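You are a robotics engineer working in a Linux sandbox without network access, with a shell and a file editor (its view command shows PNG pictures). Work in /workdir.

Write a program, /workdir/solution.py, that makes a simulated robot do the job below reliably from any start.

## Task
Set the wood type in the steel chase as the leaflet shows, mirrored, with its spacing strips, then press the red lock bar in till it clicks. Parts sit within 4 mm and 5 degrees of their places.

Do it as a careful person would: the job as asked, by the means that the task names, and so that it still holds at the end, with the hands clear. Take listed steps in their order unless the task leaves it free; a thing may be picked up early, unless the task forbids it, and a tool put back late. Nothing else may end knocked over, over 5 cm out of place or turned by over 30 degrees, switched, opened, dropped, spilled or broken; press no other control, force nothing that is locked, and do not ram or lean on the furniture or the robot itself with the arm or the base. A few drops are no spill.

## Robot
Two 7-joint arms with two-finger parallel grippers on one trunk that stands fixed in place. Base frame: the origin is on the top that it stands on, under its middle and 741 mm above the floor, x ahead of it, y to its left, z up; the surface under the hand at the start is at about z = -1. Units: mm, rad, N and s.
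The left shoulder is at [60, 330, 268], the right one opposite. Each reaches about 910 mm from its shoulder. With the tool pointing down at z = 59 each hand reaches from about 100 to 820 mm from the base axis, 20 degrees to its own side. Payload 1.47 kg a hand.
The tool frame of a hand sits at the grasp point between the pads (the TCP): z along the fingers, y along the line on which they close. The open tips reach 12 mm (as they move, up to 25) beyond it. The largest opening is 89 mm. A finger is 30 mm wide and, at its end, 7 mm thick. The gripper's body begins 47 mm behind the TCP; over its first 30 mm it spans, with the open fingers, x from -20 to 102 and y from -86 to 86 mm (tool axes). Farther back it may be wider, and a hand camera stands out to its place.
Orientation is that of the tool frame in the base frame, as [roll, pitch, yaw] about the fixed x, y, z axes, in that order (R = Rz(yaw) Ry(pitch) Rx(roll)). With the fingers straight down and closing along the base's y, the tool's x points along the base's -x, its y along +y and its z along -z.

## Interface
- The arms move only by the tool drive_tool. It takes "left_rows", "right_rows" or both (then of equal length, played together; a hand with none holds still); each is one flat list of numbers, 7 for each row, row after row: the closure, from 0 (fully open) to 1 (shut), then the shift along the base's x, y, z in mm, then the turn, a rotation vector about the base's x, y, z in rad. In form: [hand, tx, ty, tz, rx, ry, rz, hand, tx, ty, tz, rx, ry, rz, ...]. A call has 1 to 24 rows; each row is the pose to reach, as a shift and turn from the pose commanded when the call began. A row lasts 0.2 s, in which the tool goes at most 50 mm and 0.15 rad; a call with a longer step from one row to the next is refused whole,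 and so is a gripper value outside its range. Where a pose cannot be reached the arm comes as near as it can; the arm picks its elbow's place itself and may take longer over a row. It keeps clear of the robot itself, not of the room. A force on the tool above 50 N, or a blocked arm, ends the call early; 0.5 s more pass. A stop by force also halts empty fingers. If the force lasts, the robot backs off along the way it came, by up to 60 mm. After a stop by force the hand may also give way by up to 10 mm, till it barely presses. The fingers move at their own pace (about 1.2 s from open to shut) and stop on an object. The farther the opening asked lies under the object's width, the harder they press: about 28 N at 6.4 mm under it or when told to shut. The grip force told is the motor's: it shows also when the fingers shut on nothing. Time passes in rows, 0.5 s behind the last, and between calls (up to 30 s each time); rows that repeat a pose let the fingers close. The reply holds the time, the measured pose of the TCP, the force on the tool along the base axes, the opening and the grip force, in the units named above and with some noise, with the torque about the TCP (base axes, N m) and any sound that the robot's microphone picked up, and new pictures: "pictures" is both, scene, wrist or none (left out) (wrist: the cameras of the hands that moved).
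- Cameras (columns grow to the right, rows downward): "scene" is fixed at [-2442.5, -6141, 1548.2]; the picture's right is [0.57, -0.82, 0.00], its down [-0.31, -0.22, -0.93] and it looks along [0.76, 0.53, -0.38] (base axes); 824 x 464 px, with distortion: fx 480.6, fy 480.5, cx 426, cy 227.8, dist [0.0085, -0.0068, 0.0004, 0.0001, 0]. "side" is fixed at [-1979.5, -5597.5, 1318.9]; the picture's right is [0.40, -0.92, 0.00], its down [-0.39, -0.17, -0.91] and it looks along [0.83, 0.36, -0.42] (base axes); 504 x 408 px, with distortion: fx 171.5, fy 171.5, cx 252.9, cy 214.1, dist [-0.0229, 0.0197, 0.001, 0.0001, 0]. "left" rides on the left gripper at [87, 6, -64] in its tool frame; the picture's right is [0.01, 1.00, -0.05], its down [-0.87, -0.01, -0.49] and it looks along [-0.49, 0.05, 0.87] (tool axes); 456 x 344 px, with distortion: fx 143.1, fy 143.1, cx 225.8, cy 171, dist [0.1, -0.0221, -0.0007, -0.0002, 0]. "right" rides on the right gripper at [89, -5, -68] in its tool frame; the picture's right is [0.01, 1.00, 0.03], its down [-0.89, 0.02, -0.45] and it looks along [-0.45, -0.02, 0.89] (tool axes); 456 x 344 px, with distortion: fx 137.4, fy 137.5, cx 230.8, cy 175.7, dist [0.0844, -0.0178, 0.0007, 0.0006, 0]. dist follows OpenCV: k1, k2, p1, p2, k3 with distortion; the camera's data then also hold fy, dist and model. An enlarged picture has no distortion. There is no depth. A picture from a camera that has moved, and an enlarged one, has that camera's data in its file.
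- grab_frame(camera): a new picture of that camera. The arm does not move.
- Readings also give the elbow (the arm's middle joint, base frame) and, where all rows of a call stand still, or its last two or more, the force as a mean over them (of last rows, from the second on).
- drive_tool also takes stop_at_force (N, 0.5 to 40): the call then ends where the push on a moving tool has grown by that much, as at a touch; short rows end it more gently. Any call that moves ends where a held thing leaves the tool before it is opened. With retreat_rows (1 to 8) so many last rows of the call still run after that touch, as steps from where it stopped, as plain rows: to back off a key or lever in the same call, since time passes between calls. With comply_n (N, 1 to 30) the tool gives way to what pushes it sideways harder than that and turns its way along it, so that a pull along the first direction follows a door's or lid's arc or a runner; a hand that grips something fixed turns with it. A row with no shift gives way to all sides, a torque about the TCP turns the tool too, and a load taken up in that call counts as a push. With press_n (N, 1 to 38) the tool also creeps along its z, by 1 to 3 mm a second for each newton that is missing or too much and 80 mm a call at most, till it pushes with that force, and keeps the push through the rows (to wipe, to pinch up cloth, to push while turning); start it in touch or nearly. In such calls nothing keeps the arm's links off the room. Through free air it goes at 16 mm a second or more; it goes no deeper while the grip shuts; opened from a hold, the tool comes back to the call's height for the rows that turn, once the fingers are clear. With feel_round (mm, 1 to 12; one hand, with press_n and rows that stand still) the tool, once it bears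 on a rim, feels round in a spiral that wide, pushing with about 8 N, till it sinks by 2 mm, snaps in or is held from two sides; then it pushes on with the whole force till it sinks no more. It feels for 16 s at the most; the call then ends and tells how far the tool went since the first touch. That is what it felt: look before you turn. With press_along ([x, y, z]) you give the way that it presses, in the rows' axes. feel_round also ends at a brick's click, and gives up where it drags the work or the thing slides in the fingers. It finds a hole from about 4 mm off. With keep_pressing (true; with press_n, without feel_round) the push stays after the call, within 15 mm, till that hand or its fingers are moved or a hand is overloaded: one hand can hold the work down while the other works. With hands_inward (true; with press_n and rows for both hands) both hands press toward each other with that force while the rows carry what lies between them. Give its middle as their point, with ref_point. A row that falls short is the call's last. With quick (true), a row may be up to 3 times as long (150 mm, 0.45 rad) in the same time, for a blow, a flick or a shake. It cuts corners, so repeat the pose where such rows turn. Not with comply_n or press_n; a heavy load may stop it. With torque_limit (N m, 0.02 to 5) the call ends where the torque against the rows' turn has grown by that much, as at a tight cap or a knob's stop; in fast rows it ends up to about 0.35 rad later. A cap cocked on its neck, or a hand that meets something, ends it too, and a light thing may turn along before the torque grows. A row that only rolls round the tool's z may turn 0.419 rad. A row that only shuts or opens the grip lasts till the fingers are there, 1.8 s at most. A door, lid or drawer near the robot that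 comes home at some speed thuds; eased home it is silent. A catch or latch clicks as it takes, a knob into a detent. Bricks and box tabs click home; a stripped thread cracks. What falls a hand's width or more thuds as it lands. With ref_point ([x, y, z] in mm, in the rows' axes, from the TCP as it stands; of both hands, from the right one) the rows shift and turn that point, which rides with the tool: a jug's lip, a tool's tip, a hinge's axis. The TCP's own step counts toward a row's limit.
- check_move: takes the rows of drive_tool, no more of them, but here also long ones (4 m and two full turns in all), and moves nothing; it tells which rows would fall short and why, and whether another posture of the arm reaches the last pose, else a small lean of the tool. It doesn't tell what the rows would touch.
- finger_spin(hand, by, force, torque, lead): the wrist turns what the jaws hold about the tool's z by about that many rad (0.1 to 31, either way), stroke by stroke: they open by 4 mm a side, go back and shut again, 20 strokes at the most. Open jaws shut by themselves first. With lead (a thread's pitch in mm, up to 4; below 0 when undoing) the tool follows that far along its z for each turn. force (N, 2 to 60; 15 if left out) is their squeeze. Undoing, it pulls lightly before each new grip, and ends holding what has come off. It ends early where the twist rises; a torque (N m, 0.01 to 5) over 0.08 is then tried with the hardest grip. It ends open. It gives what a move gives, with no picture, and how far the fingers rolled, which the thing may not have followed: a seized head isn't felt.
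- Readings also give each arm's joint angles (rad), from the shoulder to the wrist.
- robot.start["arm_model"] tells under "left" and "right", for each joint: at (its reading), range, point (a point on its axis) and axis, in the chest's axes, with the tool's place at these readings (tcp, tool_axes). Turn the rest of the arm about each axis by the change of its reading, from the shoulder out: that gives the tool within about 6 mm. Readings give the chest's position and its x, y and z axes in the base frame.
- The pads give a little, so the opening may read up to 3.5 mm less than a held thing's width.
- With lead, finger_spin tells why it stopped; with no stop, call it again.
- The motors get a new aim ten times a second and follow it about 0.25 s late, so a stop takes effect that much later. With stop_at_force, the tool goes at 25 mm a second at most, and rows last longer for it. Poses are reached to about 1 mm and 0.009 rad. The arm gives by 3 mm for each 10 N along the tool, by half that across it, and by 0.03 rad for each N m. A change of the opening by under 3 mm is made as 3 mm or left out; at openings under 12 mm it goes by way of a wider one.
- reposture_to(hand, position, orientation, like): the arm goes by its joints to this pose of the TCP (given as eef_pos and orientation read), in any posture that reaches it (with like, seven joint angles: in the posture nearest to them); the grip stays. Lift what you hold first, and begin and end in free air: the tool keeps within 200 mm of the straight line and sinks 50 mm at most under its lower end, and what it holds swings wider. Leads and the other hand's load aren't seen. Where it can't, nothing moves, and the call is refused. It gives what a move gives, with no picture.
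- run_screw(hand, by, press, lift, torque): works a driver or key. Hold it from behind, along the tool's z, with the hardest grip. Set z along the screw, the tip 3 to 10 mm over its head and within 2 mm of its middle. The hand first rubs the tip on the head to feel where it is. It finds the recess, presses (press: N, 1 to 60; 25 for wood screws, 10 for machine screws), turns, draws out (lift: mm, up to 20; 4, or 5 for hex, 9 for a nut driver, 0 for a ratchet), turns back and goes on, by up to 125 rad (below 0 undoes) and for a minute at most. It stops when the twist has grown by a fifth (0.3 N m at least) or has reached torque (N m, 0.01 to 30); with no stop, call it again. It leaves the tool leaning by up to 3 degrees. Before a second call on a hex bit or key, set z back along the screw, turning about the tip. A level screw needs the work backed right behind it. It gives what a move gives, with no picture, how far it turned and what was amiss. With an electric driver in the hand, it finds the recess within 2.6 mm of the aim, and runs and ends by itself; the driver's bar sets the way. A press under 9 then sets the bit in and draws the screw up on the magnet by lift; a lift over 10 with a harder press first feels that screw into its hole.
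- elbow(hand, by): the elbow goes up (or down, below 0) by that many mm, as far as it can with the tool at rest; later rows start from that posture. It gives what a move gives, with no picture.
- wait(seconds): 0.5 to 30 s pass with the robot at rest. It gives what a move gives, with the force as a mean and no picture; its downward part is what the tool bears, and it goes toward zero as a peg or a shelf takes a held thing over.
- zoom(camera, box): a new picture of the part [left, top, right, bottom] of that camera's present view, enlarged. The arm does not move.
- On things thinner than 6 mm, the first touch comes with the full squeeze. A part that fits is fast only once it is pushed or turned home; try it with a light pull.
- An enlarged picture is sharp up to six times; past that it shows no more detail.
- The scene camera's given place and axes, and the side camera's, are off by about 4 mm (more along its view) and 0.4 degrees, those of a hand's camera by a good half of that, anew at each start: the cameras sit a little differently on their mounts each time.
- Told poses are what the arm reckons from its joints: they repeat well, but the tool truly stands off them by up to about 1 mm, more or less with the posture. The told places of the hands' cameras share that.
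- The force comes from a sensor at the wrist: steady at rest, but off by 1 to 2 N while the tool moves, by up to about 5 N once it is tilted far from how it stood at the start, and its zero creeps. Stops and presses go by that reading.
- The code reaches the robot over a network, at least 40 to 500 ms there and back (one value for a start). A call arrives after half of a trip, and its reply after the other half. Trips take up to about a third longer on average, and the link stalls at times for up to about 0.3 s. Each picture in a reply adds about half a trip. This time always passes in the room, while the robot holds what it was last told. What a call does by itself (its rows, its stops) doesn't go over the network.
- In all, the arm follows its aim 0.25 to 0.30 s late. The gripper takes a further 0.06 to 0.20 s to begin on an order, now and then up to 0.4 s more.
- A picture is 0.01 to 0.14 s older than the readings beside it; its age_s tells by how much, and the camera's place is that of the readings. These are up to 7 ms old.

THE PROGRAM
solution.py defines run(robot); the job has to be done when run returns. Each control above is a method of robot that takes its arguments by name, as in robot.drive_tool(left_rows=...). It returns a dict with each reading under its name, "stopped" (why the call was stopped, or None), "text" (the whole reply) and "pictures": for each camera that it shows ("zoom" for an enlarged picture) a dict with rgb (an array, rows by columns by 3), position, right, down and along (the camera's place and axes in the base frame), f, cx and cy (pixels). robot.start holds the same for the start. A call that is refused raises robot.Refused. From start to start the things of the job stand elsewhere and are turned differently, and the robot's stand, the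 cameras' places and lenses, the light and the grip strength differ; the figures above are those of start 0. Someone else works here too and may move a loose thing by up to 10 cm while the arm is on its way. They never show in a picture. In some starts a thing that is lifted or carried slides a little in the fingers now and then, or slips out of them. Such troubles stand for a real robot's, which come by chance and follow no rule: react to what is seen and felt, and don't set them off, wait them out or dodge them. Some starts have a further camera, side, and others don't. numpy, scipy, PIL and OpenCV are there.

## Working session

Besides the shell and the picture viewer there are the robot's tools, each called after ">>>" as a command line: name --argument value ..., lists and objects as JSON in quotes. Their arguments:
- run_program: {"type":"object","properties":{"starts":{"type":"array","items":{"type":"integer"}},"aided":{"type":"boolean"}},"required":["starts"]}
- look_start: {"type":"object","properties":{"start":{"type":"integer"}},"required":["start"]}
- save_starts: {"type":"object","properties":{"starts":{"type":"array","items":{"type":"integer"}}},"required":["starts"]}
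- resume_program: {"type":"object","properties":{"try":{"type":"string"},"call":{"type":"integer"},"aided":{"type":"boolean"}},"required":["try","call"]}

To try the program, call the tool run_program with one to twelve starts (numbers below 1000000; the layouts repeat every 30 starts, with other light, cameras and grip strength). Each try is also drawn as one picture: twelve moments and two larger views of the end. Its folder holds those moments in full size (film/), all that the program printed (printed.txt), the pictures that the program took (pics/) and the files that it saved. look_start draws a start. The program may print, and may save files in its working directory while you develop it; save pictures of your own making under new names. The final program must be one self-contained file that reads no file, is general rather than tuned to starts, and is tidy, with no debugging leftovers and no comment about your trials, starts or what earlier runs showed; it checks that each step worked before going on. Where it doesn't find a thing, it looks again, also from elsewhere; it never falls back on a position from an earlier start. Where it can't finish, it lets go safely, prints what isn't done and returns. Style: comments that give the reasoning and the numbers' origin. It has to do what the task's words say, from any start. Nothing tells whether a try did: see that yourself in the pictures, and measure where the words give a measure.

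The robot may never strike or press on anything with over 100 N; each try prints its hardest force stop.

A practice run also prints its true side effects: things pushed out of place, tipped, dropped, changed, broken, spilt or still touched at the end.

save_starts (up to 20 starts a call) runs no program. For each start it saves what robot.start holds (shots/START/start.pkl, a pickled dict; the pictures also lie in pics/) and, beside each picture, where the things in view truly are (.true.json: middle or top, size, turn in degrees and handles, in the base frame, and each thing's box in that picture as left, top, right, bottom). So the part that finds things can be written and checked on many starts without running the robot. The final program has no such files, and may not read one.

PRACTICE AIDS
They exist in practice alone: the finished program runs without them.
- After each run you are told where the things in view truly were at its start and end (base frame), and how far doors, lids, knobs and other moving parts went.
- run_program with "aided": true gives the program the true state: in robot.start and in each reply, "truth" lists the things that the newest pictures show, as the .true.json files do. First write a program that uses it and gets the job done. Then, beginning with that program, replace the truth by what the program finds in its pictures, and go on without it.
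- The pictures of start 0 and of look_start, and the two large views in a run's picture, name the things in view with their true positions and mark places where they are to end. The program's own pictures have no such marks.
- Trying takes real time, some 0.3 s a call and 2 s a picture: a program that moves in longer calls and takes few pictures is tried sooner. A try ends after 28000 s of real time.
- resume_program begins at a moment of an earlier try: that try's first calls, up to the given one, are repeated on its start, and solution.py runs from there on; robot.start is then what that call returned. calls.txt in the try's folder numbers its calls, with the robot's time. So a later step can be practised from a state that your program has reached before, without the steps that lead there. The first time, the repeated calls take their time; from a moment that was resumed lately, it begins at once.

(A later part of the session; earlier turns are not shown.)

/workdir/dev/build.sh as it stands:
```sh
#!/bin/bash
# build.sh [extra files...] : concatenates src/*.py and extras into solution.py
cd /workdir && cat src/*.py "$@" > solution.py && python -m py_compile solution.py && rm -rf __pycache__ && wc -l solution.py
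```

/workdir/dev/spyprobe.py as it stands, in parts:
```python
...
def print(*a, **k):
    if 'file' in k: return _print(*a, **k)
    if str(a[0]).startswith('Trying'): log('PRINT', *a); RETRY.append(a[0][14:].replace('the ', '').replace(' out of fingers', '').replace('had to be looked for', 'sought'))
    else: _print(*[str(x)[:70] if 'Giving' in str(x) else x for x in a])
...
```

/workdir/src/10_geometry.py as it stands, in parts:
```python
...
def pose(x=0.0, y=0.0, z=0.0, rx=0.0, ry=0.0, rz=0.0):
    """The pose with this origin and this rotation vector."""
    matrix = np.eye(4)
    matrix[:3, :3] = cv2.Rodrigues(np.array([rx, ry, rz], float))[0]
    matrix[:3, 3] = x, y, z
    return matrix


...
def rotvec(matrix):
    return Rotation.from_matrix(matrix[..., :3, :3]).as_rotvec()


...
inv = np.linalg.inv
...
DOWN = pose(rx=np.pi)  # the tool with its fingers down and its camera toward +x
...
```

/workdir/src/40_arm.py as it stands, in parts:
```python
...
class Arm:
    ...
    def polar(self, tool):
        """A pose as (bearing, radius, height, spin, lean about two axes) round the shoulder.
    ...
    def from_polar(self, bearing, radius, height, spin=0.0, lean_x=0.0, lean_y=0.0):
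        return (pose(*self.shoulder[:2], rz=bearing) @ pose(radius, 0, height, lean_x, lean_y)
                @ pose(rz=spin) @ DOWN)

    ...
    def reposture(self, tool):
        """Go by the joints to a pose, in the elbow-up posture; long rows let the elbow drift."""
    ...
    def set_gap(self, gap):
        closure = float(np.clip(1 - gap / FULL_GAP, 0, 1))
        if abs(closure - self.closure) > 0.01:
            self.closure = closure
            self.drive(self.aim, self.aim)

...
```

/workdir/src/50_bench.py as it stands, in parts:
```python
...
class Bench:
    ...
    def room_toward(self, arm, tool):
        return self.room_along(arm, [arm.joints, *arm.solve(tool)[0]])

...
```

>>> run_program --starts '[172,110,3590,63,22,21,64,62]' --aided true

```text
start 172: the program ran to its end; ended at 2815 s after 1812 calls; force stops 0; side effects: none; picture: runs/037_start172/film.png
truly, at the start (base frame, mm): steel chase middle [231.0, -188.0, 8.0], turned -83.0 degrees; green spacing strip middle [313.0, -399.0, 6.0], turned -156.0 degrees; brown spacing strip middle [326.0, 47.0, 6.0], turned 92.0 degrees; brown spacing strip middle [235.0, 267.0, 6.0], turned 109.0 degrees; wood letter c middle [114.0, -488.0, 12.0], turned -94.0 degrees; wood letter u middle [62.0, -561.0, 12.0], turned 73.0 degrees; wood letter r middle [41.0, -90.0, 12.0], turned -72.0 degrees; wood letter r middle [-73.0, 65.0, 12.0], turned -169.0 degrees; wood letter y middle [71.0, -194.0, 12.0], turned -29.0 degrees; wood letter w middle [108.0, 125.0, 12.0], turned 42.0 degrees; wood letter e middle [220.0, 112.0, 12.0], turned -145.0 degrees; wood letter e middle [138.0, 20.0, 12.0], turned -129.0 degrees; wood letter k middle [83.0, -412.0, 12.0],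 turned 111.0 degrees; star block middle [201.0, -38.0, 12.0], turned 162.0 degrees; lock bar middle [361.0, -679.0, 10.0], turned 36.0 degrees; leaflet middle [501.0, -146.0, 133.0], turned -83.0 degrees
truly, at the end (base frame, mm): steel chase middle [231.0, -188.0, 8.0], turned -83.0 degrees; green spacing strip middle [222.0, -109.0, 10.0], turned -83.0 degrees; brown spacing strip middle [297.0, -191.0, 10.0], turned -83.0 degrees; brown spacing strip middle [235.0, -198.0, 10.0], turned -83.0 degrees; wood letter c middle [274.0, -260.0, 16.0], turned -83.0 degrees; wood letter u middle [270.0, -230.0, 16.0], turned -83.0 degrees; wood letter r middle [263.0, -167.0, 16.0], turned -83.0 degrees; wood letter r middle [267.0, -199.0, 16.0], turned -83.0 degrees; wood letter y middle [259.0, -133.0, 16.0], turned -83.0 degrees; wood letter w middle [211.0, -258.0, 16.0], turned -83.0 degrees; wood letter e middle [207.0, -224.0, 16.0], turned -83.0 degrees; wood letter e middle [204.0, -200.0, 16.0], turned -83.0 degrees; wood letter k middle [201.0, -171.0, 16.0], turned -83.0 degrees; star block middle [197.0, -138.0, 16.0], turned 97.0 degrees; lock bar middle [170.0, -206.0, 18.0], turned -83.0 degrees
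Giving up: the lock bar could not be set. Still to do: set the lock ba
R: right arm has no clear way. C sought. W slipped. left arm has no clear way.x2 lock bar slipped. left arm has no clear way.x57
set 13 real 3342 cpu 331

start 110: the program ran to its end; ended at 1019 s after 589 calls; force stops 0; side effects: none; picture: runs/037_start110/film.png
truly, at the start (base frame, mm): steel chase middle [262.0, 230.0, 5.0], turned 19.0 degrees; green spacing strip middle [-17.0, 544.0, 3.0], turned 35.0 degrees; brown spacing strip middle [243.0, 749.0, 3.0], turned -128.0 degrees; brown spacing strip middle [437.0, 20.0, 3.0], turned 131.0 degrees; wood letter c middle [98.0, 423.0, 9.0], turned 102.0 degrees; wood letter u middle [280.0, 395.0, 9.0], turned 66.0 degrees; wood letter r middle [137.0, 567.0, 9.0], turned -112.0 degrees; wood letter r middle [86.0, 79.0, 9.0], turned -172.0 degrees; wood letter y middle [180.0, 2.0, 9.0], turned -159.0 degrees; wood letter w middle [307.0, 77.0, 9.0], turned -69.0 degrees; wood letter e middle [286.0, 509.0, 9.0], turned 90.0 degrees; wood letter e middle [231.0, -105.0, 9.0], turned 115.0 degrees; wood letter k middle [403.0, 555.0, 9.0], turned -117.0 degrees; star block middle [223.0, 493.0, 9.0], turned 101.0 degrees; lock bar middle [412.0, -171.0, 8.0], turned -69.0 degrees; wood letter t middle [343.0, -7.0, 9.0], turned -68.0 degrees
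truly, at the end (base frame, mm): steel chase middle [262.0, 230.0, 5.0], turned 19.0 degrees; green spacing strip middle [186.0, 204.0, 7.0], turned 19.0 degrees; brown spacing strip middle [271.0, 236.0, 7.0], turned 19.0 degrees; brown spacing strip middle [251.0, 295.0, 7.0], turned 19.0 degrees; wood letter c middle [323.0, 287.0, 13.0], turned 19.0 degrees; wood letter u middle [294.0, 277.0, 13.0], turned 19.0 degrees; wood letter r middle [265.0, 267.0, 13.0], turned 19.0 degrees; wood letter r middle [235.0, 256.0, 13.0], turned 19.0 degrees; wood letter y middle [202.0, 245.0, 13.0], turned 19.0 degrees; wood letter w middle [334.0, 225.0, 13.0], turned 19.0 degrees; wood letter e middle [279.0, 206.0, 13.0], turned 19.0 degrees; wood letter e middle [302.0, 213.0, 13.0], turned 19.0 degrees; wood letter k middle [252.0, 196.0, 13.0], turned 19.0 degrees; star block middle [220.0, 185.0, 13.0], turned 19.0 degrees; lock bar middle [292.0, 174.0, 12.0], turned 19.0 degrees
The forme is set, and the lock bar has clicked.
R: right arm has no clear way.x4
set 14 real 1265 cpu 56

start 3590: the program ran to its end; ended at 1276 s after 626 calls; force stops 0; side effects: none; picture: runs/037_start3590/film.png
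truly, at the start (base frame, mm): steel chase middle [262.0, 230.0, 4.0], turned 19.0 degrees; green spacing strip middle [-17.0, 544.0, 2.0], turned 35.0 degrees; brown spacing strip middle [243.0, 749.0, 2.0], turned -128.0 degrees; brown spacing strip middle [437.0, 20.0, 2.0], turned 131.0 degrees; wood letter c middle [98.0, 423.0, 8.0], turned 102.0 degrees; wood letter u middle [280.0, 395.0, 8.0], turned 66.0 degrees; wood letter r middle [137.0, 567.0, 8.0], turned -112.0 degrees; wood letter r middle [86.0, 79.0, 8.0], turned -172.0 degrees; wood letter y middle [180.0, 2.0, 8.0], turned -159.0 degrees; wood letter w middle [307.0, 77.0, 8.0], turned -69.0 degrees; wood letter e middle [286.0, 509.0, 8.0], turned 90.0 degrees; wood letter e middle [231.0, -105.0, 8.0], turned 115.0 degrees; wood letter k middle [403.0, 555.0, 8.0], turned -117.0 degrees; star block middle [223.0, 493.0, 8.0], turned 101.0 degrees; lock bar middle [412.0, -171.0, 7.0], turned -69.0 degrees; wood letter t middle [343.0, -7.0, 8.0], turned -68.0 degrees
truly, at the end (base frame, mm): steel chase middle [262.0, 230.0, 4.0], turned 19.0 degrees; green spacing strip middle [186.0, 204.0, 6.0], turned 19.0 degrees; brown spacing strip middle [270.0, 236.0, 6.0], turned 19.0 degrees; brown spacing strip middle [251.0, 295.0, 6.0], turned -161.0 degrees; wood letter c middle [323.0, 287.0, 12.0], turned 19.0 degrees; wood letter u middle [294.0, 277.0, 12.0], turned 19.0 degrees; wood letter r middle [265.0, 267.0, 12.0], turned 19.0 degrees; wood letter r middle [235.0, 256.0, 12.0], turned 19.0 degrees; wood letter y middle [202.0, 245.0, 12.0], turned 19.0 degrees; wood letter w middle [335.0, 225.0, 12.0], turned 19.0 degrees; wood letter e middle [279.0, 206.0, 12.0], turned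 19.0 degrees; wood letter e middle [302.0, 214.0, 12.0], turned 19.0 degrees; wood letter k middle [252.0, 197.0, 12.0], turned 19.0 degrees; star block middle [221.0, 186.0, 12.0], turned 19.0 degrees; lock bar middle [292.0, 174.0, 11.0], turned 19.0 degrees
The forme is set, and the lock bar has clicked.
R: right arm has no clear way.x4 R slipped. star slipped.x2
set 14 real 1545 cpu 64

start 63: the program ran to its end; ended at 1099 s after 573 calls; force stops 0; side effects: none; picture: runs/037_start63/film.png
truly, at the start (base frame, mm): steel chase middle [223.0, 209.0, 7.0], turned 171.0 degrees; green spacing strip middle [251.0, 681.0, 5.0], turned 130.0 degrees; brown spacing strip middle [520.0, 522.0, 5.0], turned -99.0 degrees; brown spacing strip middle [375.0, 9.0, 5.0], turned -86.0 degrees; wood letter c middle [412.0, 568.0, 11.0], turned -31.0 degrees; wood letter u middle [116.0, 90.0, 11.0], turned 157.0 degrees; wood letter r middle [260.0, 492.0, 11.0], turned 20.0 degrees; wood letter r middle [400.0, 483.0, 11.0], turned 37.0 degrees; wood letter y middle [386.0, 325.0, 11.0], turned -91.0 degrees; wood letter w middle [445.0, 112.0, 11.0], turned -36.0 degrees; wood letter e middle [294.0, -262.0, 11.0], turned 50.0 degrees; wood letter e middle [247.0, -126.0, 11.0], turned 15.0 degrees; wood letter k middle [147.0, 419.0, 11.0], turned -140.0 degrees; star block middle [268.0, 427.0, 11.0], turned -120.0 degrees; lock bar middle [62.0, -209.0, 9.0], turned 173.0 degrees; leaflet middle [620.0, 95.0, 132.0], turned -99.0 degrees
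truly, at the end (base frame, mm): steel chase middle [223.0, 209.0, 7.0], turned 171.0 degrees; green spacing strip middle [302.0, 197.0, 9.0], turned 171.0 degrees; brown spacing strip middle [213.0, 208.0, 9.0], turned -9.0 degrees; brown spacing strip middle [203.0, 147.0, 9.0], turned -9.0 degrees; wood letter c middle [145.0, 187.0, 15.0], turned 171.0 degrees; wood letter u middle [174.0, 183.0, 15.0], turned 171.0 degrees; wood letter r middle [236.0, 173.0, 15.0], turned 171.0 degrees; wood letter r middle [204.0, 178.0, 15.0], turned 171.0 degrees; wood letter y middle [269.0, 168.0, 15.0], turned 171.0 degrees; wood letter w middle [162.0, 247.0, 15.0], turned 171.0 degrees; wood letter e middle [196.0, 242.0, 15.0], turned 171.0 degrees; wood letter e middle [220.0, 238.0, 15.0], turned 171.0 degrees; wood letter k middle [248.0, 234.0, 15.0], turned 171.0 degrees; star block middle [281.0, 229.0, 15.0], turned 171.0 degrees; lock bar middle [223.0, 272.0, 14.0], turned 171.0 degrees
The forme is set, and the lock bar has clicked.
R: right arm fell short of a pose. lock bar sought. right arm fell short of a pose.
set 14 real 1375 cpu 57

start 22: the program ran to its end; ended at 1371 s after 659 calls; force stops 0; side effects: none; picture: runs/037_start22/film.png
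truly, at the start (base frame, mm): steel chase middle [231.0, -188.0, 8.0], turned -83.0 degrees; green spacing strip middle [313.0, -399.0, 6.0], turned -156.0 degrees; brown spacing strip middle [326.0, 47.0, 6.0], turned 92.0 degrees; brown spacing strip middle [235.0, 267.0, 6.0], turned 109.0 degrees; wood letter c middle [114.0, -488.0, 11.0], turned -94.0 degrees; wood letter u middle [62.0, -561.0, 11.0], turned 73.0 degrees; wood letter r middle [41.0, -90.0, 11.0], turned -72.0 degrees; wood letter r middle [-73.0, 65.0, 11.0], turned -169.0 degrees; wood letter y middle [71.0, -194.0, 11.0], turned -29.0 degrees; wood letter w middle [108.0, 125.0, 11.0], turned 42.0 degrees; wood letter e middle [220.0, 112.0, 11.0], turned -145.0 degrees; wood letter e middle [138.0, 20.0, 11.0], turned -129.0 degrees; wood letter k middle [83.0, -412.0, 11.0], turned 111.0 degrees; star block middle [201.0, -38.0, 11.0], turned 162.0 degrees; lock bar middle [361.0, -679.0, 10.0], turned 36.0 degrees; leaflet middle [501.0, -146.0, 132.0], turned -83.0 degrees
truly, at the end (base frame, mm): steel chase middle [231.0, -188.0, 8.0], turned -83.0 degrees; green spacing strip middle [222.0, -109.0, 10.0], turned -83.0 degrees; brown spacing strip middle [297.0, -191.0, 10.0], turned 97.0 degrees; brown spacing strip middle [235.0, -198.0, 10.0], turned -83.0 degrees; wood letter c middle [274.0, -260.0, 15.0], turned -83.0 degrees; wood letter u middle [270.0, -230.0, 15.0], turned -83.0 degrees; wood letter r middle [263.0, -167.0, 15.0], turned -83.0 degrees; wood letter r middle [267.0, -199.0, 15.0], turned -83.0 degrees; wood letter y middle [259.0, -133.0, 15.0], turned -83.0 degrees; wood letter w middle [211.0, -258.0, 15.0], turned -83.0 degrees; wood letter e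 middle [207.0, -224.0, 15.0], turned -83.0 degrees; wood letter e middle [204.0, -200.0, 15.0], turned -83.0 degrees; wood letter k middle [201.0, -171.0, 15.0], turned -83.0 degrees; star block middle [197.0, -138.0, 15.0], turned 97.0 degrees; lock bar middle [170.0, -206.0, 14.0], turned -83.0 degrees
The forme is set, and the lock bar has clicked.
R: right arm has no clear way. left arm has no clear way.x2
set 14 real 1726 cpu 135

start 21: the program ran to its end; ended at 1163 s after 609 calls; force stops 0; side effects: none; picture: runs/037_start21/film.png
truly, at the start (base frame, mm): steel chase middle [238.0, 219.0, 1.0], turned -170.0 degrees; green spacing strip middle [84.0, 490.0, -1.0], turned 22.0 degrees; brown spacing strip middle [236.0, -125.0, -1.0], turned -1.0 degrees; brown spacing strip middle [210.0, 669.0, -1.0], turned 45.0 degrees; wood letter c middle [184.0, 419.0, 5.0], turned -137.0 degrees; wood letter u middle [370.0, 86.0, 5.0], turned 31.0 degrees; wood letter r middle [-19.0, 737.0, 5.0], turned 180.0 degrees; wood letter r middle [310.0, 381.0, 5.0], turned -32.0 degrees; wood letter y middle [49.0, 658.0, 5.0], turned 57.0 degrees; wood letter w middle [510.0, -197.0, 5.0], turned -64.0 degrees; wood letter e middle [444.0, 2.0, 5.0], turned -154.0 degrees; wood letter e middle [72.0, 147.0, 5.0], turned 153.0 degrees; wood letter k middle [354.0, 501.0, 5.0], turned 23.0 degrees; star block middle [240.0, 477.0, 5.0], turned 119.0 degrees; lock bar middle [361.0, -161.0, 4.0], turned 31.0 degrees; wood letter t middle [330.0, 32.0, 5.0], turned -127.0 degrees
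truly, at the end (base frame, mm): steel chase middle [238.0, 219.0, 1.0], turned -170.0 degrees; green spacing strip middle [317.0, 232.0, 3.0], turned -170.0 degrees; brown spacing strip middle [239.0, 153.0, 3.0], turned -170.0 degrees; brown spacing strip middle [229.0, 215.0, 3.0], turned 10.0 degrees; wood letter c middle [169.0, 173.0, 9.0], turned -170.0 degrees; wood letter u middle [198.0, 178.0, 9.0], turned -170.0 degrees; wood letter r middle [229.0, 183.0, 9.0], turned -170.0 degrees; wood letter r middle [261.0, 189.0, 9.0], turned -170.0 degrees; wood letter y middle [295.0, 194.0, 9.0], turned -170.0 degrees; wood letter w middle [168.0, 236.0, 9.0], turned -170.0 degrees; wood letter e middle [201.0, 241.0, 9.0], turned -170.0 degrees; wood letter e middle [225.0, 245.0, 9.0], turned -170.0 degrees; wood letter k middle [254.0, 250.0, 9.0], turned -170.0 degrees; star block middle [286.0, 256.0, 9.0], turned -170.0 degrees; lock bar middle [218.0, 279.0, 8.0], turned -170.0 degrees
The forme is set, and the lock bar has clicked.
R: right arm has no clear way.x4
set 14 real 1449 cpu 54

start 64: the program ran to its end; ended at 717 s after 649 calls; force stops 0; side effects: none; picture: runs/037_start64/film.png
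truly, at the start (base frame, mm): steel chase middle [245.0, -228.0, 5.0], turned -178.0 degrees; green spacing strip middle [436.0, -367.0, 3.0], turned -85.0 degrees; brown spacing strip middle [231.0, 275.0, 3.0], turned -19.0 degrees; brown spacing strip middle [462.0, 74.0, 3.0], turned 20.0 degrees; wood letter c middle [144.0, 138.0, 8.0], turned -73.0 degrees; wood letter u middle [426.0, -676.0, 8.0], turned 106.0 degrees; wood letter r middle [329.0, 95.0, 8.0], turned -92.0 degrees; wood letter r middle [307.0, -538.0, 8.0], turned 60.0 degrees; wood letter y middle [414.0, -21.0, 8.0], turned -89.0 degrees; wood letter w middle [161.0, 76.0, 8.0], turned 3.0 degrees; wood letter e middle [222.0, -528.0, 8.0], turned 113.0 degrees; wood letter e middle [233.0, -62.0, 8.0], turned 38.0 degrees; wood letter k middle [419.0, -159.0, 8.0], turned -103.0 degrees; star block middle [174.0, -75.0, 8.0], turned -108.0 degrees; lock bar middle [538.0, -610.0, 7.0], turned 85.0 degrees; leaflet middle [625.0, -180.0, 129.0], turned -87.0 degrees
truly, at the end (base frame, mm): steel chase middle [245.0, -228.0, 5.0], turned -178.0 degrees; green spacing strip middle [325.0, -226.0, 7.0], turned 2.0 degrees; brown spacing strip middle [231.0, 275.0, 3.0], turned -19.0 degrees; brown spacing strip middle [237.0, -293.0, 7.0], turned -178.0 degrees; wood letter c middle [144.0, 138.0, 8.0], turned -73.0 degrees; wood letter u middle [426.0, -676.0, 8.0], turned 106.0 degrees; wood letter r middle [229.0, -260.0, 12.0], turned -179.0 degrees; wood letter r middle [264.0, -261.0, 12.0], turned -178.0 degrees; wood letter y middle [298.0, -260.0, 12.0], turned -178.0 degrees; wood letter w middle [161.0, 76.0, 8.0], turned 3.0 degrees; wood letter e middle [222.0, -528.0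, 8.0], turned 113.0 degrees; wood letter e middle [233.0, -62.0, 8.0], turned 38.0 degrees; wood letter k middle [419.0, -159.0, 8.0], turned -103.0 degrees; star block middle [174.0, -75.0, 8.0], turned -108.0 degrees; lock bar middle [538.0, -610.0, 7.0], turned 85.0 degrees
Giving up: the R could not be set. Still to do: set the R, set the U, 
R: R sought. R slipped. left arm has no clear way.x57
set 4 real 965 cpu 91

start 62: the program ran to its end; ended at 1105 s after 518 calls; force stops 0; side effects: none; picture: runs/037_start62/film.png
truly, at the start (base frame, mm): steel chase middle [269.0, 271.0, 6.0], turned -92.0 degrees; green spacing strip middle [489.0, -42.0, 4.0], turned -23.0 degrees; brown spacing strip middle [340.0, 687.0, 4.0], turned -3.0 degrees; brown spacing strip middle [336.0, 441.0, 4.0], turned -1.0 degrees; wood letter c middle [82.0, 446.0, 9.0], turned 172.0 degrees; wood letter u middle [84.0, 117.0, 9.0], turned 111.0 degrees; wood letter r middle [495.0, -192.0, 9.0], turned 96.0 degrees; wood letter r middle [337.0, 41.0, 9.0], turned 108.0 degrees; wood letter y middle [342.0, 513.0, 9.0], turned 77.0 degrees; wood letter w middle [147.0, 503.0, 9.0], turned 9.0 degrees; wood letter e middle [282.0, -54.0, 9.0], turned -90.0 degrees; wood letter e middle [430.0, 91.0, 9.0], turned 18.0 degrees; wood letter k middle [228.0, 523.0, 9.0], turned 73.0 degrees; star block middle [121.0, 687.0, 9.0], turned -168.0 degrees; lock bar middle [338.0, -178.0, 8.0], turned 58.0 degrees; wood letter t middle [385.0, -40.0, 9.0], turned -105.0 degrees
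truly, at the end (base frame, mm): steel chase middle [269.0, 271.0, 6.0], turned -92.0 degrees; green spacing strip middle [272.0, 351.0, 8.0], turned 88.0 degrees; brown spacing strip middle [271.0, 261.0, 8.0], turned 88.0 degrees; brown spacing strip middle [333.0, 259.0, 8.0], turned 88.0 degrees; wood letter c middle [300.0, 195.0, 13.0], turned -92.0 degrees; wood letter u middle [301.0, 225.0, 13.0], turned -92.0 degrees; wood letter r middle [302.0, 256.0, 13.0], turned -92.0 degrees; wood letter r middle [303.0, 288.0, 13.0], turned -92.0 degrees; wood letter y middle [304.0, 322.0, 13.0], turned -92.0 degrees; wood letter w middle [238.0, 205.0, 13.0], turned -92.0 degrees; wood letter e middle [239.0, 240.0, 13.0], turned -92.0 degrees; wood letter e middle [240.0, 264.0, 13.0], turned -92.0 degrees; wood letter k middle [241.0, 293.0, 13.0], turned -92.0 degrees; star block middle [242.0, 326.0, 13.0], turned -92.0 degrees; lock bar middle [206.0, 263.0, 12.0], turned -92.0 degrees
The forme is set, and the lock bar has clicked.
R:
set 14 real 1374 cpu 52
```

```bash
cd /workdir; for r in 037_start64 037_start172; do n=$(grep "slipped out" runs/$r/log.txt | tail -1 | awk -F'[][ ]+' '{print $2}'); echo == $r $n; awk -v a=$((n-3)) -v b=$((n+50)) '{k=substr($0,2,4)+0; if (k>=a && k<=b) print}' runs/$r/log.txt | grep -v PRINT | sed 's/  */ /g; s/F \[[^]]*\]//; s/it found no way there; nothing moved//' | cut -c1-150 | head -56; done
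```

```text
== 037_start64 232
[229 430] . repos l 0 [ 227.8 -258.1 76.2]  gap 42.1 
[230 430] sight l chase [ 244.4 -227.71 -2.91] [ -4. 3. -3111.] score 1.00 weak 0.98 seen 0.96 err [-0.58 0.27 0.09] -0.2deg tilt 0 
[231 430] held R tips [ 0.25 -0.01 16.63] axis [-37.62 4.38] yaw 8 score 0.98 weak 0.97 seen 0.92 err [-0.88 -0.12 0.4 ] -0.1deg tilt 1
[232 432] . drive l 19 [ 227.9 -258.2 67.8]  gap 33.1 stopped in row 5: the held thing left the tool
[232 432] TROUBLE set_in the R slipped out of the fingers
[232 432] search R 
[232 432] inspect R 
[233 435] . repos l 0 [ 228.1 -258.3 166.4]  gap 33.1 
[236 439] . repos l 0 [ 205.6 -181.1 167.1]  gap 33.1 
[239 442] . repos l 0 [ 183.5 -102.6 166.3]  gap 33.1 
[240 445] . repos l 0 [ 183.7 -102.7 166.8]  gap 33.1 
[241 446] . repos l 0 [ 206.1 -181.4 166.8]  gap 33.1 
[243 446] recognised; missing []
[243 446] inspected R True [ 228.61 -260.92 1.09] [ -0. -0. -3123.] lean 0.01 score 0.95 ev 339 seen 0.96 err [-0.39 -0.92 2.46] 0.1deg tilt 0
[244 451] . repos l 0 [ 206.5 -183.7 106.8]  gap 33.1 
[245 451] sight l chase [ 244.81 -227.68 -2.52] [ 1. -2. -3110.] score 0.98 weak 0.97 seen 0.49 err [-0.19 0.33 0.48] -0.2deg tilt 0 
[246 451] sight l R [ 228.6 -260.5 1.77] [ 1. -0. -3112.] score 0.99 weak 0.99 seen 0.99 err [-0.41 -0.5 1.27] 0.7deg tilt 0 MISFIT [ 3.23 -1.7 0.25 -
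[246 451] push_home R
[247 453] . drive l 2 [ 206.5 -183.8 107.1]  gap 0.0 
[248 455] . repos l 0 [ 183.5 -102.6 106.8]  gap 0.0 
[249 458] . repos l 0 [ 165.1 -107.9 106.5]  gap 0.0 
[250 458] REFUSED reposture_to [ 201.52 -261.23 82.26] 
[251 458] REFUSED reposture_to [ 201.52 -261.23 82.26] 
[252 460] . repos l 0 [ 164.1 -107.5 157.1]  gap 0.0 
[253 460] REFUSED reposture_to [ 201.52 -261.23 82.26] 
[253 460] TROUBLE push_home the left arm has no clear way
[254 462] . repos l 0 [ 315.4 -228.8 107. ]  gap 0.0 
[255 462] sight l chase [ 244.44 -227.5 -3.6 ] [ -0. 4. -3109.] score 0.99 weak 0.92 seen 0.79 err [-0.56 0.49 -0.6 ] -0.1deg tilt 0 
[256 462] sight l R [ 227.54 -260.63 0.71] [ -1. 0. -3117.] score 1.00 weak 1.00 seen 1.00 err [-1.45 -0.63 0.21] 0.4deg tilt 0 MISFIT [ 3.96 -1.44 0.
[256 462] push_home R
[257 462] REFUSED reposture_to [ 200.41 -261.69 81.08] 
[258 462] REFUSED reposture_to [ 200.41 -261.69 107.14] 
[259 465] . repos l 0 [ 314.3 -228.4 156.7]  gap 0.0 
[260 465] REFUSED reposture_to [ 200.41 -261.69 157.14] 
[260 465] TROUBLE push_home the left arm has no clear way
[261 467] . repos l 0 [ 314.3 -228.9 107.3]  gap 0.0 
[262 467] sight l chase [ 244.53 -227.9 -3.26] [ -0. 3. -3110.] score 1.00 weak 0.97 seen 0.86 err [-0.46 0.08 -0.26] -0.2deg tilt 0 
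[263 467] sight l R [ 228.09 -260.85 0.89] [ -1. 0. -3117.] score 1.00 weak 1.00 seen 1.00 err [-0.9 -0.85 0.39] 0.4deg tilt 0 MISFIT [ 3.48 -1.61 0.2
[263 467] push_home R
[264 467] REFUSED reposture_to [ 200.96 -261.87 81.44] 
[265 467] REFUSED reposture_to [ 200.96 -261.87 107.14] 
[266 470] . repos l 0 [ 313.9 -229.2 156.6]  gap 0.0 
[267 470] REFUSED reposture_to [ 200.96 -261.87 157.14] 
[267 470] TROUBLE push_home the left arm has no clear way
[268 471] . repos l 0 [ 314.3 -228.8 106.4]  gap 0.0 
[269 471] sight l chase [ 244.7 -228.11 -3.03] [ -1. 3. -3109.] score 0.99 weak 0.93 seen 0.86 err [-0.29 -0.13 -0.03] -0.2deg tilt 0 
[270 471] sight l R [ 228.14 -260.97 1.19] [ -1. 0. -3117.] score 1.00 weak 1.00 seen 1.00 err [-0.85 -0.97 0.69] 0.4deg tilt 0 MISFIT [ 3.61 -1.7 0.2
[270 471] push_home R
[271 471] REFUSED reposture_to [ 201.05 -262.02 81.69] 
[272 471] REFUSED reposture_to [ 201.05 -262.02 107.14] 
[273 474] . repos l 0 [ 314.6 -229. 156.6]  gap 0.0 
[274 474] REFUSED reposture_to [ 201.05 -262.02 157.14] 
[274 474] TROUBLE push_home the left arm has no clear way
[275 475] . repos l 0 [ 314.8 -229.6 106.9]  gap 0.0 
[276 475] sight l chase [ 244.68 -228.23 -2.89] [ -1. 3. -3110.] score 0.99 weak 0.95 seen 0.86 err [-0.32 -0.25 0.11] -0.2deg tilt 0 
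[277 475] sight l R [ 227.95 -260.73 1.34] [ -1. 0. -3118.] score 1.00 weak 1.00 seen 1.00 err [-1.05 -0.73 0.84] 0.4deg tilt 0 MISFIT [ 3.75 -2.05 0.
== 037_start172 654
[651 1238] . repos r 0 [ 352.6 -689.1 134.1]  gap 11.9 
[652 1240] . repos r 0 [ 373.7 -329.8 133.5]  gap 11.9 
[653 1242] . repos r 0 [ 163.6 -202.8 134.2]  gap 11.9 
[654 1244] . repos r 0 [ 163.7 -202.9 84.3]  gap 3.2 stopped: the held thing left the tool
[654 1244] TROUBLE set_in the lock bar slipped out of the fingers
[654 1244] search lock bar 
[654 1244] inspect lock bar 
[655 1247] . repos r 0 [ 211.5 -143.9 170.4]  gap 3.2 
[658 1251] . repos r 0 [ 211.6 -144.2 170.2]  gap 3.2 
[661 1255] . repos r 0 [ 211.6 -144.4 170. ]  gap 3.2 
[663 1255] recognised; missing []
[663 1255] inspected lock bar True [ 161.24 -206.89 11.76] [ -771. 690. -1332.] lean 0.95 score 0.81 ev 165 seen 0.80 err [-0.27 0.09 -0.15] -0.2deg t
[664 1259] . repos r 0 [ 212. -144.8 110.1]  gap 3.2 
[665 1259] sight r chase [ 231.6 -188.25 0.4 ] [ -0. 0. -1455.] score 0.98 weak 0.86 seen 0.82 err [ 0.6 -0.25 0.4 ] -0.4deg tilt 0 
[666 1259] sight r lock bar [ 161.11 -207.01 11.7 ] [ -771. 690. -1332.] score 0.96 weak 0.91 seen 0.63 err [-0.39 -0.02 -0.21] -0.2deg tilt 54 MISFIT
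[666 1259] pick lock bar
[666 1259] search lock bar 
[666 1259] inspect lock bar 
[667 1261] . repos r 0 [ 212.2 -144.3 170.5]  gap 3.2 
[670 1265] . repos r 0 [ 211.9 -144.7 170.3]  gap 3.2 
[673 1269] . repos r 0 [ 211.8 -144.7 170.1]  gap 3.2 
[675 1269] recognised; missing []
[675 1269] inspected lock bar True [ 161.44 -206.84 11.78] [ -767. 684. -1332.] lean 0.95 score 0.78 ev 156 seen 0.80 err [-0.1 0.16 -0.07] -0.1deg ti
[675 1269] ease_out lock bar
[676 1275] . drive l 2 [-62. 689.9 344.6]  gap 0.0 
[676 1275] park right
[677 1278] . repos r 0 [ 346.7 -343.3 228.9]  gap 3.2 
[678 1280] . repos r 0 [ 247.7 -606. 286.8]  gap 3.2 
[679 1282] . repos r 0 [ -63.3 -689.7 345.1]  gap 3.2 
[680 1284] . repos l 0 [-46.5 642. 345.1]  gap 0.0 
[681 1286] . repos l 0 [289.1 567.6 344.6]  gap 0.0 
[682 1288] . repos l 0 [376. 234.8 344.5]  gap 0.0 
[683 1291] . repos l 0 [119.2 4.9 345.3]  gap 0.0 
[684 1292] . repos l 0 [ 140.1 -100.7 217.3]  gap 0.0 
[685 1292] REFUSED reposture_to [ 159.31 -207.14 91.29] 
[686 1293] . repos l 0 [ 141.5 -111.8 218. ]  gap 0.0 
[687 1293] REFUSED reposture_to [ 159.31 -207.14 91.29] 
[688 1295] . repos l 0 [ 141.8 -112. 268.4]  gap 0.0 
[689 1295] REFUSED reposture_to [ 159.31 -207.14 91.29] 
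[689 1295] TROUBLE ease_out the left arm has no clear way
[689 1295] TROUBLE pick the left arm has no clear way
[690 1296] . repos l 0 [ 146.5 -128.2 109.8]  gap 0.0 
[691 1296] sight l chase [ 232.33 -187.95 0.6 ] [ -1. 2. -1455.] score 0.96 weak 0.93 seen 0.90 err [1.34 0.05 0.6 ] -0.4deg tilt 0 
[692 1296] sight l lock bar [ 161.74 -206.46 12.05] [ -768. 684. -1333.] score 0.98 weak 0.95 seen 0.77 err [0.2 0.54 0.19] -0.2deg tilt 54 MISFIT [ 0
[692 1296] pick lock bar
[692 1296] search lock bar 
[692 1296] inspect lock bar 
[693 1299] . repos l 0 [ 146.8 -127.6 170. ]  gap 0.0 
[696 1303] . repos l 0 [ 240.7 -185.4 170.1]  gap 0.0 
[699 1306] . repos l 0 [208.9 -94. 169.5]  gap 0.0 
[700 1309] . repos l 0 [ 144. -111.6 170.1]  gap 0.0 
[701 1310] . repos l 0 [ 146.7 -128.2 169.9]  gap 0.0 
[703 1310] recognised; missing []
[703 1310] inspected lock bar True [ 161.7 -206.53 11.5 ] [ -758. 672. -1337.] lean 0.93 score 0.77 ev 185 seen 0.79 err [ 0.07 0.47 -0.24] -0.2deg ti
[703 1310] ease_out lock bar
[704 1315] . repos l 0 [ 144.7 -111.8 169.6]  gap 0.0 
```

```bash
cd /workdir; sed -n '248,256p' runs/037_start64/calls.txt | cut -c1-330; grep -c REFUSED runs/*/log.txt | grep -v ":0" | sed 's/runs.//; s/.log.txt//' | tr '\n' ' '; cat dev/mkprobe.py | head -40; cat dev/probe.py | head -60
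```

```text
248 455.1 s reposture_to
249 458.2 s reposture_to
250 460.1 s reposture_to
251 462.3 s reposture_to
252 462.5 s zoom
253 462.9 s zoom
254 465.2 s reposture_to
255 466.6 s reposture_to
256 466.8 s zoom
014_start7:2 015_start3:28 015_start7:58 018_start3:2 019_start0:6 019_start20:12 019_start7:9 020_start11:12 020_start13:2 020_start17:3 021_start12:3 021_start16:13 021_start17:9 021_start18:1 021_start19:4 022_start0:6 022_start24:2 025_start22:11 025_start24:15 025_start26:34 025_start27:3 025_start28:8 025_start29:21 026_start26:1 027_start26:12 027_start33:15 027_start35:3 027_start37:12 027_start39:12 027_start41:30 029_start37:3 030_start30:6 030_start32:27 030_start38:3 030_start41:6 030_start42:3 031_start43:3 031_start45:9 031_start46:9 031_start47:9 031_start52:6 033_start109:3 033_start51:24 033_start63:12 036_start110:24 036_start111:15 036_start172:15 036_start3590:24 037_start110:18 037_start172:183 037_start21:24 037_start22:12 037_start3590:24 037_start64:171 # mkprobe.py RUN N 'body' : a solution that restores the job's state at look_round N and runs body
from base import *
import base64,zlib
run,n,body=sys.argv[1],int(sys.argv[2]),sys.argv[3]
d=pickle.load(open(f'/workdir/runs/{run}/round{n}.pkl','rb')); st=pickle.load(open(f'/workdir/runs/{run}/start.pkl','rb'))
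st={k:v for k,v in st.items() if k not in('truth','text')}; d.pop('truth')
for p in st['pictures'].values(): p['rgb']=p['rgb']*0
cal={}
for l in open(f'/workdir/runs/{run}/log.txt'):
    b=l[11:].split()
    if b and b[0]=='CAL': v=nums(l[11:]); cal[b[1]]=(v[0],pose(*v[1:4],*np.array(v[4:7])/1000))
blob=base64.b85encode(zlib.compress(pickle.dumps((st,d,cal)))).decode()
open('/workdir/dev/spyprobe.py','w').write(open('/workdir/dev/spy.py').read()+f'''
import base64, zlib
BLOB = {blob!r}
def run(robot):
    st, d, cal = pickle.loads(zlib.decompress(base64.b85decode(BLOB)))
    now = robot.start; r = Spy(robot); r.start = st
    J = Job(r)
    for t, w in zip(J.things, d['wheres']): t.where = w
    for x, (i, o) in zip(J.slots, d['slots']): x.part = None if i is None else J.things[i]; x.offset = o
    now = robot.wait(seconds=0.5)
    for a in J.arms: a.read(now); a.aim = a.tool; a.table, a.mount_error = cal[a.name]; a.calibrated = True; a.closure = float(np.clip(1 - a.gap / 89, 0, 1))
    J.busy = J.arms[d['arm'] == 'right']
    try:
        {body}
    except Exception: print(traceback.format_exc()[-600:])
    print(RETRY)
''')

import base64, zlib
BLOB = 'c%1Fmd6ZPunE-H>W>bTp5tSg|8bmP&5e3m#+Qw25L^g@RU^i4#jZJsc3!9>#D4=CVL%AV}3Pv$52xyE!UWrREiotC_8Fy6n1{C8qGSyYpxJBbRWX{YVzu)0B@7?da?|%1t?>2`?dDpdWTrXo{vO}UtWmQ>ud2D#HPojQRGFmSuu}4X)sA^~|Ry4G{tTK6CvO_d-QE5@FXk_5|nVe{(?261tEYTv9T~<*XE3GQ1DlRL{%t$qB|K!bgzB^#&Q=^e)2d#MT{FA1~5<khzsQpt`F)Wrz-<kEDi&$d!OnOyW#pvpPoxErE*~O(JViiM26qF~UkwKB{wpxBYlwCR+{Q0I@GjqX_WyPgc?F&jrl*F<d4^~$#9(nPntE1uUC1aK?>OMFcgt?1Iz2<}R_M1^14dOFulRk?E+wQ8lWkILr(Nx|eXK%Q??IW?oZrN6r6qb$6Hga%XH!9oaIy(8r=hBv^+fq?HBL1zuPrNmom6}kLORu~?*Y}p$^lvvl(yVRm;_bd_PAWGNOEk|;`O%%<Bb)ytTi+u0^ncd-y}l94HGk&^my3R<`{CBXEed<TxGfsKaBQ!q@2a^q8mvA2(cc~uOpFFQo`1E~)FT>1gJqdk_lpMG)2$zrw|_L!xOURkd(vM{uA^VIzhC#v>yD;IpPjvkOrD;(NH=F#JXTrNKHd7_oy`oM$$lO?zmsUB{PA4=ZrS{TaoJ)s>05G530il1XG5F(PG5B=vz@xpoq68~f48@Fd9hfcX?gLms_KgLTD2#)QD$SA%ceUEPP8hm9#ua6sG-BkDq=^CsxGN2E~uy|7@th+F|;B!tgN)Ms-k*WRdPl$(I}IdOf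)GSo=usN>{ajbWPbg^<kV!pWQSh$do{c~89yq~Xn585@>uPZ21Umur%%g98z$=aO!n#1=Zqa`nIFCCRV53j=kGVOwmGMdi!87Grq7&^%9KBUY$TZu*Hs<w6z^QSTD;5G*Xog;J@E0n=k|$IhA&(@<jefeYJxFmwQV)B_naUzJ8yW|*wP=E{FBl5UbQ;DKDhgs<;VAV;o9(?tuOX2Z1GNZa-)KhveFShFuQb4{l$&;dM6m1nSOilMuTQowi~uS%*?J|l>U?pUd{fdXfSMC`mVHF<`|~$#;5OMPv`E6YVQi(%6`^)!;35b*>)Rc*X;1imfd<j*6-n<%fQYZ=k0w>_{F^1lKTe9j~frY@yvl?-FJ}P!Kkv~v65t>aYe!K;)3)=qk<8!p_S=hVGBxcxcaO&k54qL7*Y7$)p`%E-+NhlpHq|ZV-pRkkN)~gyy&03#FHaOHK_*x0000000000000000000000000000000000000000000000000000000000000000000000000000000000000000000000000000000000000000000000000000000000000000000000000000000000000000000000000000000000000000000000000000000000000000000000000000000000000000000000000000000000000000000000000000000000000000000000000000000000000000000000000000000000000000000000000000000000000000000000000000000000000000000000000000000000000000000000000000000000000000000000000000000000000000000000000000000000000000000000000000000000000000000000000000000000000000000000000000000000000000000000000000000000000003~^^7`3}WL2`TI+0frE2>IPOm;{#EibDqt|~4oO~yOLJNK%0c{1K*YO-IlL$CV18m4c0OwZr1Ypr+3L^6NBG$2w`t9ezV_F0KW6~!asRX;F$;f34g_q||dIPw063om)KCK&O`2P2R8_)lSGcHZ!^u|Kr*;_I*3b3(Tb!Q3~OG@sRVLGbRKH$T~a{#!wI>4K87(h)x}`|}><&rf^tt>C;b^FQ0PVSaeQ%(1iXICw*5>G*(Xr0Cw~(v~M03>%k>Mn;v?-HlJ*6=inYHPN6bbGI;imp8n)@}F(CQFg@+GjFQ(=V1Hlm6Iz^of~$_Z?oZ@Zmoka=52kkcVQ%`dmq{QN0kkal_V35D+-1e7o;y56^w`ttxQIPM`lzl9(nO+@xt${)O&FK-pkTEoSKXmPd_<wRFnU!FA4wv00000000000000000000000000000000000000000000000000000000000000000000000000000000000000000000000000000000000000000000000000000000000000000000000000000000000000000000000000000000000000000000000000000000000000000000000000000000000000000000000000000000000000000000000000000000000000000000000000000000000000000000000000000000000000000000000000000000000000000000000000000000000000000000000000000000000000000000000000000000000000000000000000000000000000000000000000000000000000000000000000000000000000000000000000000000000000000000000000000000000000000000000000000000000000Qi68x?A_oUL>oMh1J!GW(5_ahK?#59xF*sOm>Kurhg<F6jUY8OLm9`tIO)eS6_8+G`#KPRZHg%cq1BwtIu58x1wn@Qm^@ky+^ic8x2ZZB!Uwgj*bS~{t!+r-q<Oc%6nwYtxKOjHI`^pQBXP}R{N;hr=^;fopSBr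)2@j|au>18XuU3jc09h%o9QQxe`U>_%YGjF{@n1M=Qr=!bK!f@NV8upu0N;r7eAEyS-O}b*TmAJuT46==)$4jlbf!xysWsis;<gNpKN=gk*eFW7j>PB{h09Ssk-nRMYW=liawc(Y<Tb<&!sJoMk)`<T~x%sHhWybO=&Zuk)fyNW|#a|ChtduFDlKA4(#8xRy1<{;%qpU$SW9ETv@lrx{|-T2)BG~6TxdUUp}(ut(&63rq;8Uj9Iqmn|lmyx#8m@Mt<;0G`y<m%m&qmo*E5nKL4QPs{HG-;kW*N(zd-;Rz`yjJ$^r@QUAlDL3v^C7q`y)BKuy}{bWk-`aNbugEwBB_I!Dd&!fSs$J{-5{0Xn-W<ND*$Y=MymYyByGxzSt2S$Taw=}-`kw^cUogK+ODjN3a_RfYj`JJLcUFESv<I0la;jzpvr)R|y4XcKgC$rrt&%K#}zs`0s^^51S-AOd7Dl01)S}-oQvqN?Lhz1>V>(s5Bt+L~{R*wd`da~iVD(gnS>Tj$%-l6uK-H};k>!63vojK|BX!t^=W&1~iwP*e9<ojRf9u0OZZ~wp@Th5IJ%j%Ba_Jt#E`?Og}G}5^Fm80J%zAqM^`~Ul7#qay}nM(cenfjjav6FJ)^1iuOIQkD?J5&7*%YOE$(Wm9Y6{lz3a5g-?TP{3qPVQ7x4Efrj`4{1dx8}kVigRZ#epB}0vG~K^dz^xA9H))ZUmaKT%azgK_3gi2xZ<MAzq!3I+&Ji!zu)tGG<g2N>-#;{vs*OSyy}z{d(Z2bo&8Gt-=tc1dpCU;Z~t5Bvc1Zp;a@M>bZxw1e(vF4)*hJqqT$Mdz0)UVUNn66oD=`pZ9<D|cxBBk3pzC)l%9Rx$xl49`MGZ$r=6#$_r&nDOP>Ax*FMyE__cEse>~fbS=rxOsR>27Up3L}yNSi0`1Z*O`_Jpxd0>}<Zyt@WMt7c^+|vKDpz7-CbV|HaymPO5mnY+0rY8F(JM^mGE3a4H70LLqi3UZ-C8tlzjy8-R-=|NXGj^n9e)OuB{?~4L{-orLspk!yyD;2md)~N5KBx)ao={jkbHA}cs{uE@yJbgJq}R(Y{o{oXYQnCsZ!3+=Sr|@kbnN5rwI3P2Sn$WzN6s0V`sljob01GG3J)u)yk}{Xap4uie);7~J8FWZWlLB6{nC9>^?uNnp!Of#@7qC5y1r>uv+o|at|qvoTbuFQ)-DKYHomsx%X`KJYme*y=>Eg1Bcl($W1o#5EC~0kerx}m(s|=<elPjoPZotM&#l^8HYJ)GGGpzF4MvX-WB=$|b8L%YL0GWu^%v6hRmbv|c4_cYxU2Pb_|Gr@aNT(e!X0B53|zCmCb)V|v|?fO`4dYncwqiB`&LJ;J$g><czE)fKV|ZMbNK;n_A1!2Wbu8)tuNhleyZ&g6$?`>wk&D(`yszOVEIc+1`XPremgb6`Q3jyxn8S}ce%dA=Dp|K@XLkaX+y8ce|Bw6@TY?hJgcbFm|)+7KfPn0L1QCRd%QL6{k1jWm~9t+_*&P6;kYTs4V*i=Fudj;Ukp8<xPPkole712b>MHq?lb>>`=sZ`go!g&Z(W_P@17@@C8~>ey?-kQ4SE0710M`$4O!A=)~1?ZRj^OdC&vvB`)^x1?)BZqMn1W%%Yf@P)r80Iv-$DDgB}deeyINXa~{1Q-0=STwby-EkXm_ov-sM)QQ>LV_PX$leuY811~1>ZDP7<3)!i;0(C#0*Twnjh$EU35@L<^C=Z9Q-Rl2_R#YdKIyrC!<m3MW^V}3C<(zW#LgVW<-$*kS}D?gog?|>#@!zbcl?5{O{c<<fcq`E|(x?<m>M}#f!Yc}9-UE^WLkFOlPIbGl0b8hS1uJx|J-=!B1_|^N*Js3_~@zLjpZmbDjnw4MBas9Ax!u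)|9|NEUWkyk#y;^uuf)`ZpD;}0d4KNt>Z@Yv!rCX5cRYrJ931FytVZFcY9`H}V&;q*5ytoU77L9qR*<`2K0u5Uqp_}4XgpY3vebN2e_x!u<-3Qt)0<i%I5Nq>Lsj=ALeJu89*lL`(w?6EPC0aq=%arT;;aK*fBlj^1OQi+FBN38D?o|8ZDq<VK0r}F!L@l>oqemHl`=v%k;tq3prZ0&vP)AhYR|K;H76L<al8`1ah!c_l-;cpkNUR{|!AFEn!ef{EJObDt^Jo=;eJ{lMK@XdS9os~WxZ$CF+za9M+hP^u8zW#yh&kuJT-YA%{q#)Jgs3)3!aOAJUEr)M8f8OE=VXLm)SFK3b_g2|Y&-|o)!_=<U*J)Pyr-v<D5boA;;?d8hf4^P6IC0z5PsRib_MP|U7h@|U5A|$Q@Wi^BaP}qhllMKfAY9R|=QVeod0{yIj^BR%{zGS{ir1V|dC8UI!`aWCwpZ_U<HDKiHkZ#&*LUdK&s@9jWgqTx|L*H|ZMPxkE(|+fa7*Fu(*4`?(yH0FY&j*|<CFVOUDU5KvhJ>rx?P>_Ux!w))8gs8Pw!l|?4<Gi!)=$efB1p==ca<Cm%e|?F$2Q4TAwlHikg#x_Iq^L_sevBf4lj$vvz-b*U#?_cSef0Pgxi)U3I~#!_xItj=poZ_RD*Ok8Nu6(y2#QMh<`CkURHJ*EjExhyT*(@`Yi+*z1dC>^>^Ibj;$%d)|J2YWbYMJlpTsQQ-*}ckKJKh6e=~-hAWSZRz?xS@QGFBe(DR`Q3BH;EKa`UlcZerD@BR@7Dys+A;Z&euIVt)1Tdb#_4-kMlM)z=^-z_UlX2i+o4ll+ig+Uq;uiYv9ApeFI^eV-*V@$)Zt^=#`eE|Sh(n>KOX(XWkbU*cU{@?<8*yfHauPNdB<JvU-SRyk=VLyQFwj#Mr*dE&+qKi(IcPj*FU_l&%>Qte^3!QXv3s4*QC$y+&jy*c70}1*!-IPM|SI17WQn>_JR998j*T=zk^zwR<AtFAAH=@7Y3gh+}nFvx0-Z)B{Pqnc-paF{HXf+{7`|te)eqM-p&6KO!;WZHSJ!k3F@Zi?RiJTDHl(P<i^9gyt?>dZ{%N-cf#P*_bt5N<SX7?)pXzQiU0TpzP+xz?5%X;n*6L$-{gu#JJ(;|b@%zN|Ln3zZajP^msb~0jNaC&`JmFs|8{+|J8V09(tmCY4mjx8As0NhdglxIc=_OVqdvMc(l$FD+?LC$i?2*hIBNP&FZy4v@2SVyoigd955j|9x#;49KYwrM`kjv((skI|mqiZDj)za@^6KI}ZoX{FISnR%XZ;-+HUGByrlj7v>Gig+1>?^-VCdc5Htnph`yS;(HV>(YT$mjXFU#fC#eY+D+Z)?9j{ctY|9$<Nw&Uqe-TJ%}ly^L|ZxF2Cxqg$AZ~CxP+1SYF?07gemsb}bzIO4WU#zS8x6~JlACYKWIjo?hpdvZrNBz$vzv-Ea{@iMhp8KVeSERG1CXf0b!wXhL'
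def run(robot):
    st, wheres, table = pickle.loads(zlib.decompress(base64.b85decode(BLOB)))
    now = robot.start; r = Spy(robot); r.start = st
    J = Job(r)
    for t, w in zip(J.things, wheres): t.where = w if t.name != 'lock bar' else None
    for a in J.arms: a.read(now); a.aim = a.tool; a.table = table; a.closure = 1 - a.gap / 89
    a = J.busy = J.arms[1]
    for at in ([205.7, -136.4, 66.9], [95.8, -136.1, 67.5]):
        m = a.tool.copy(); m[:3, 3] = at; a.trail.append(m)
    try: J.park(a)
    except Trouble as e: print(e)
    print(open('log.txt').read())
```

```bash
cd /workdir/dev; ls ../runs/037_start64/*.pkl; sed -n '240,245p' ../runs/037_start64/calls.txt; python mkprobe.py 037_start64 243 'probe(J, robot)'; cat >> spyprobe.py <<'E'
def probe(J, robot):
    a = J.arms[0]; a.set_gap(0); other = J.arms[1]
    def rows(tools): return np.ravel([[a.closure, *(t[:3, 3] - a.aim[:3, 3]), *rotvec(t @ inv(a.aim))] for t in tools]).tolist()
    first = True
    for z in (82, 150):
      for ang in (0.45, 1.0):
        u = np.array([np.cos(ang), np.sin(ang)])
        for spin in (-2.2, -1.1, 0, 1.1, 2.2):
            p = other.shoulder[:2] + 270 * u; b, r = a.polar(pose(*p, z) @ DOWN)[:2]
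            far = a.from_polar(b, r, z, spin)
            try: a.reposture(far)
            except robot.Refused: print('far refused', z, ang, spin); continue
            ds = np.arange(262, 70, -8); tools = [pose(*(d - 270) * u) @ far for d in ds]
            rep = robot.check_move(left_rows=rows(tools))
            if first: print(rep['text'][:900], [k for k in rep]); first = False
            ok = None
            for d, t in list(zip(ds, tools))[::-1]:
                if J.room_toward(a, t).min() < -0.2: continue
                try: a.reposture(t); ok = d; break
                except robot.Refused: pass
            print(z, ang, spin, 'reposture', ok, 'room', round(J.room_toward(a, a.aim)[0], 2), a.joints, '|', rep['text'][:110].replace('\n', ' '))
            a.reposture(far)
E
cd ..; dev/build.sh dev/spyprobe.py
```

```text
../runs/037_start64/round186.pkl
../runs/037_start64/round243.pkl
../runs/037_start64/start.pkl
240 444.9 s reposture_to
241 446.2 s reposture_to
242 446.4 s zoom
243 446.7 s zoom
244 450.9 s reposture_to
245 451.1 s zoom
2047 solution.py
```

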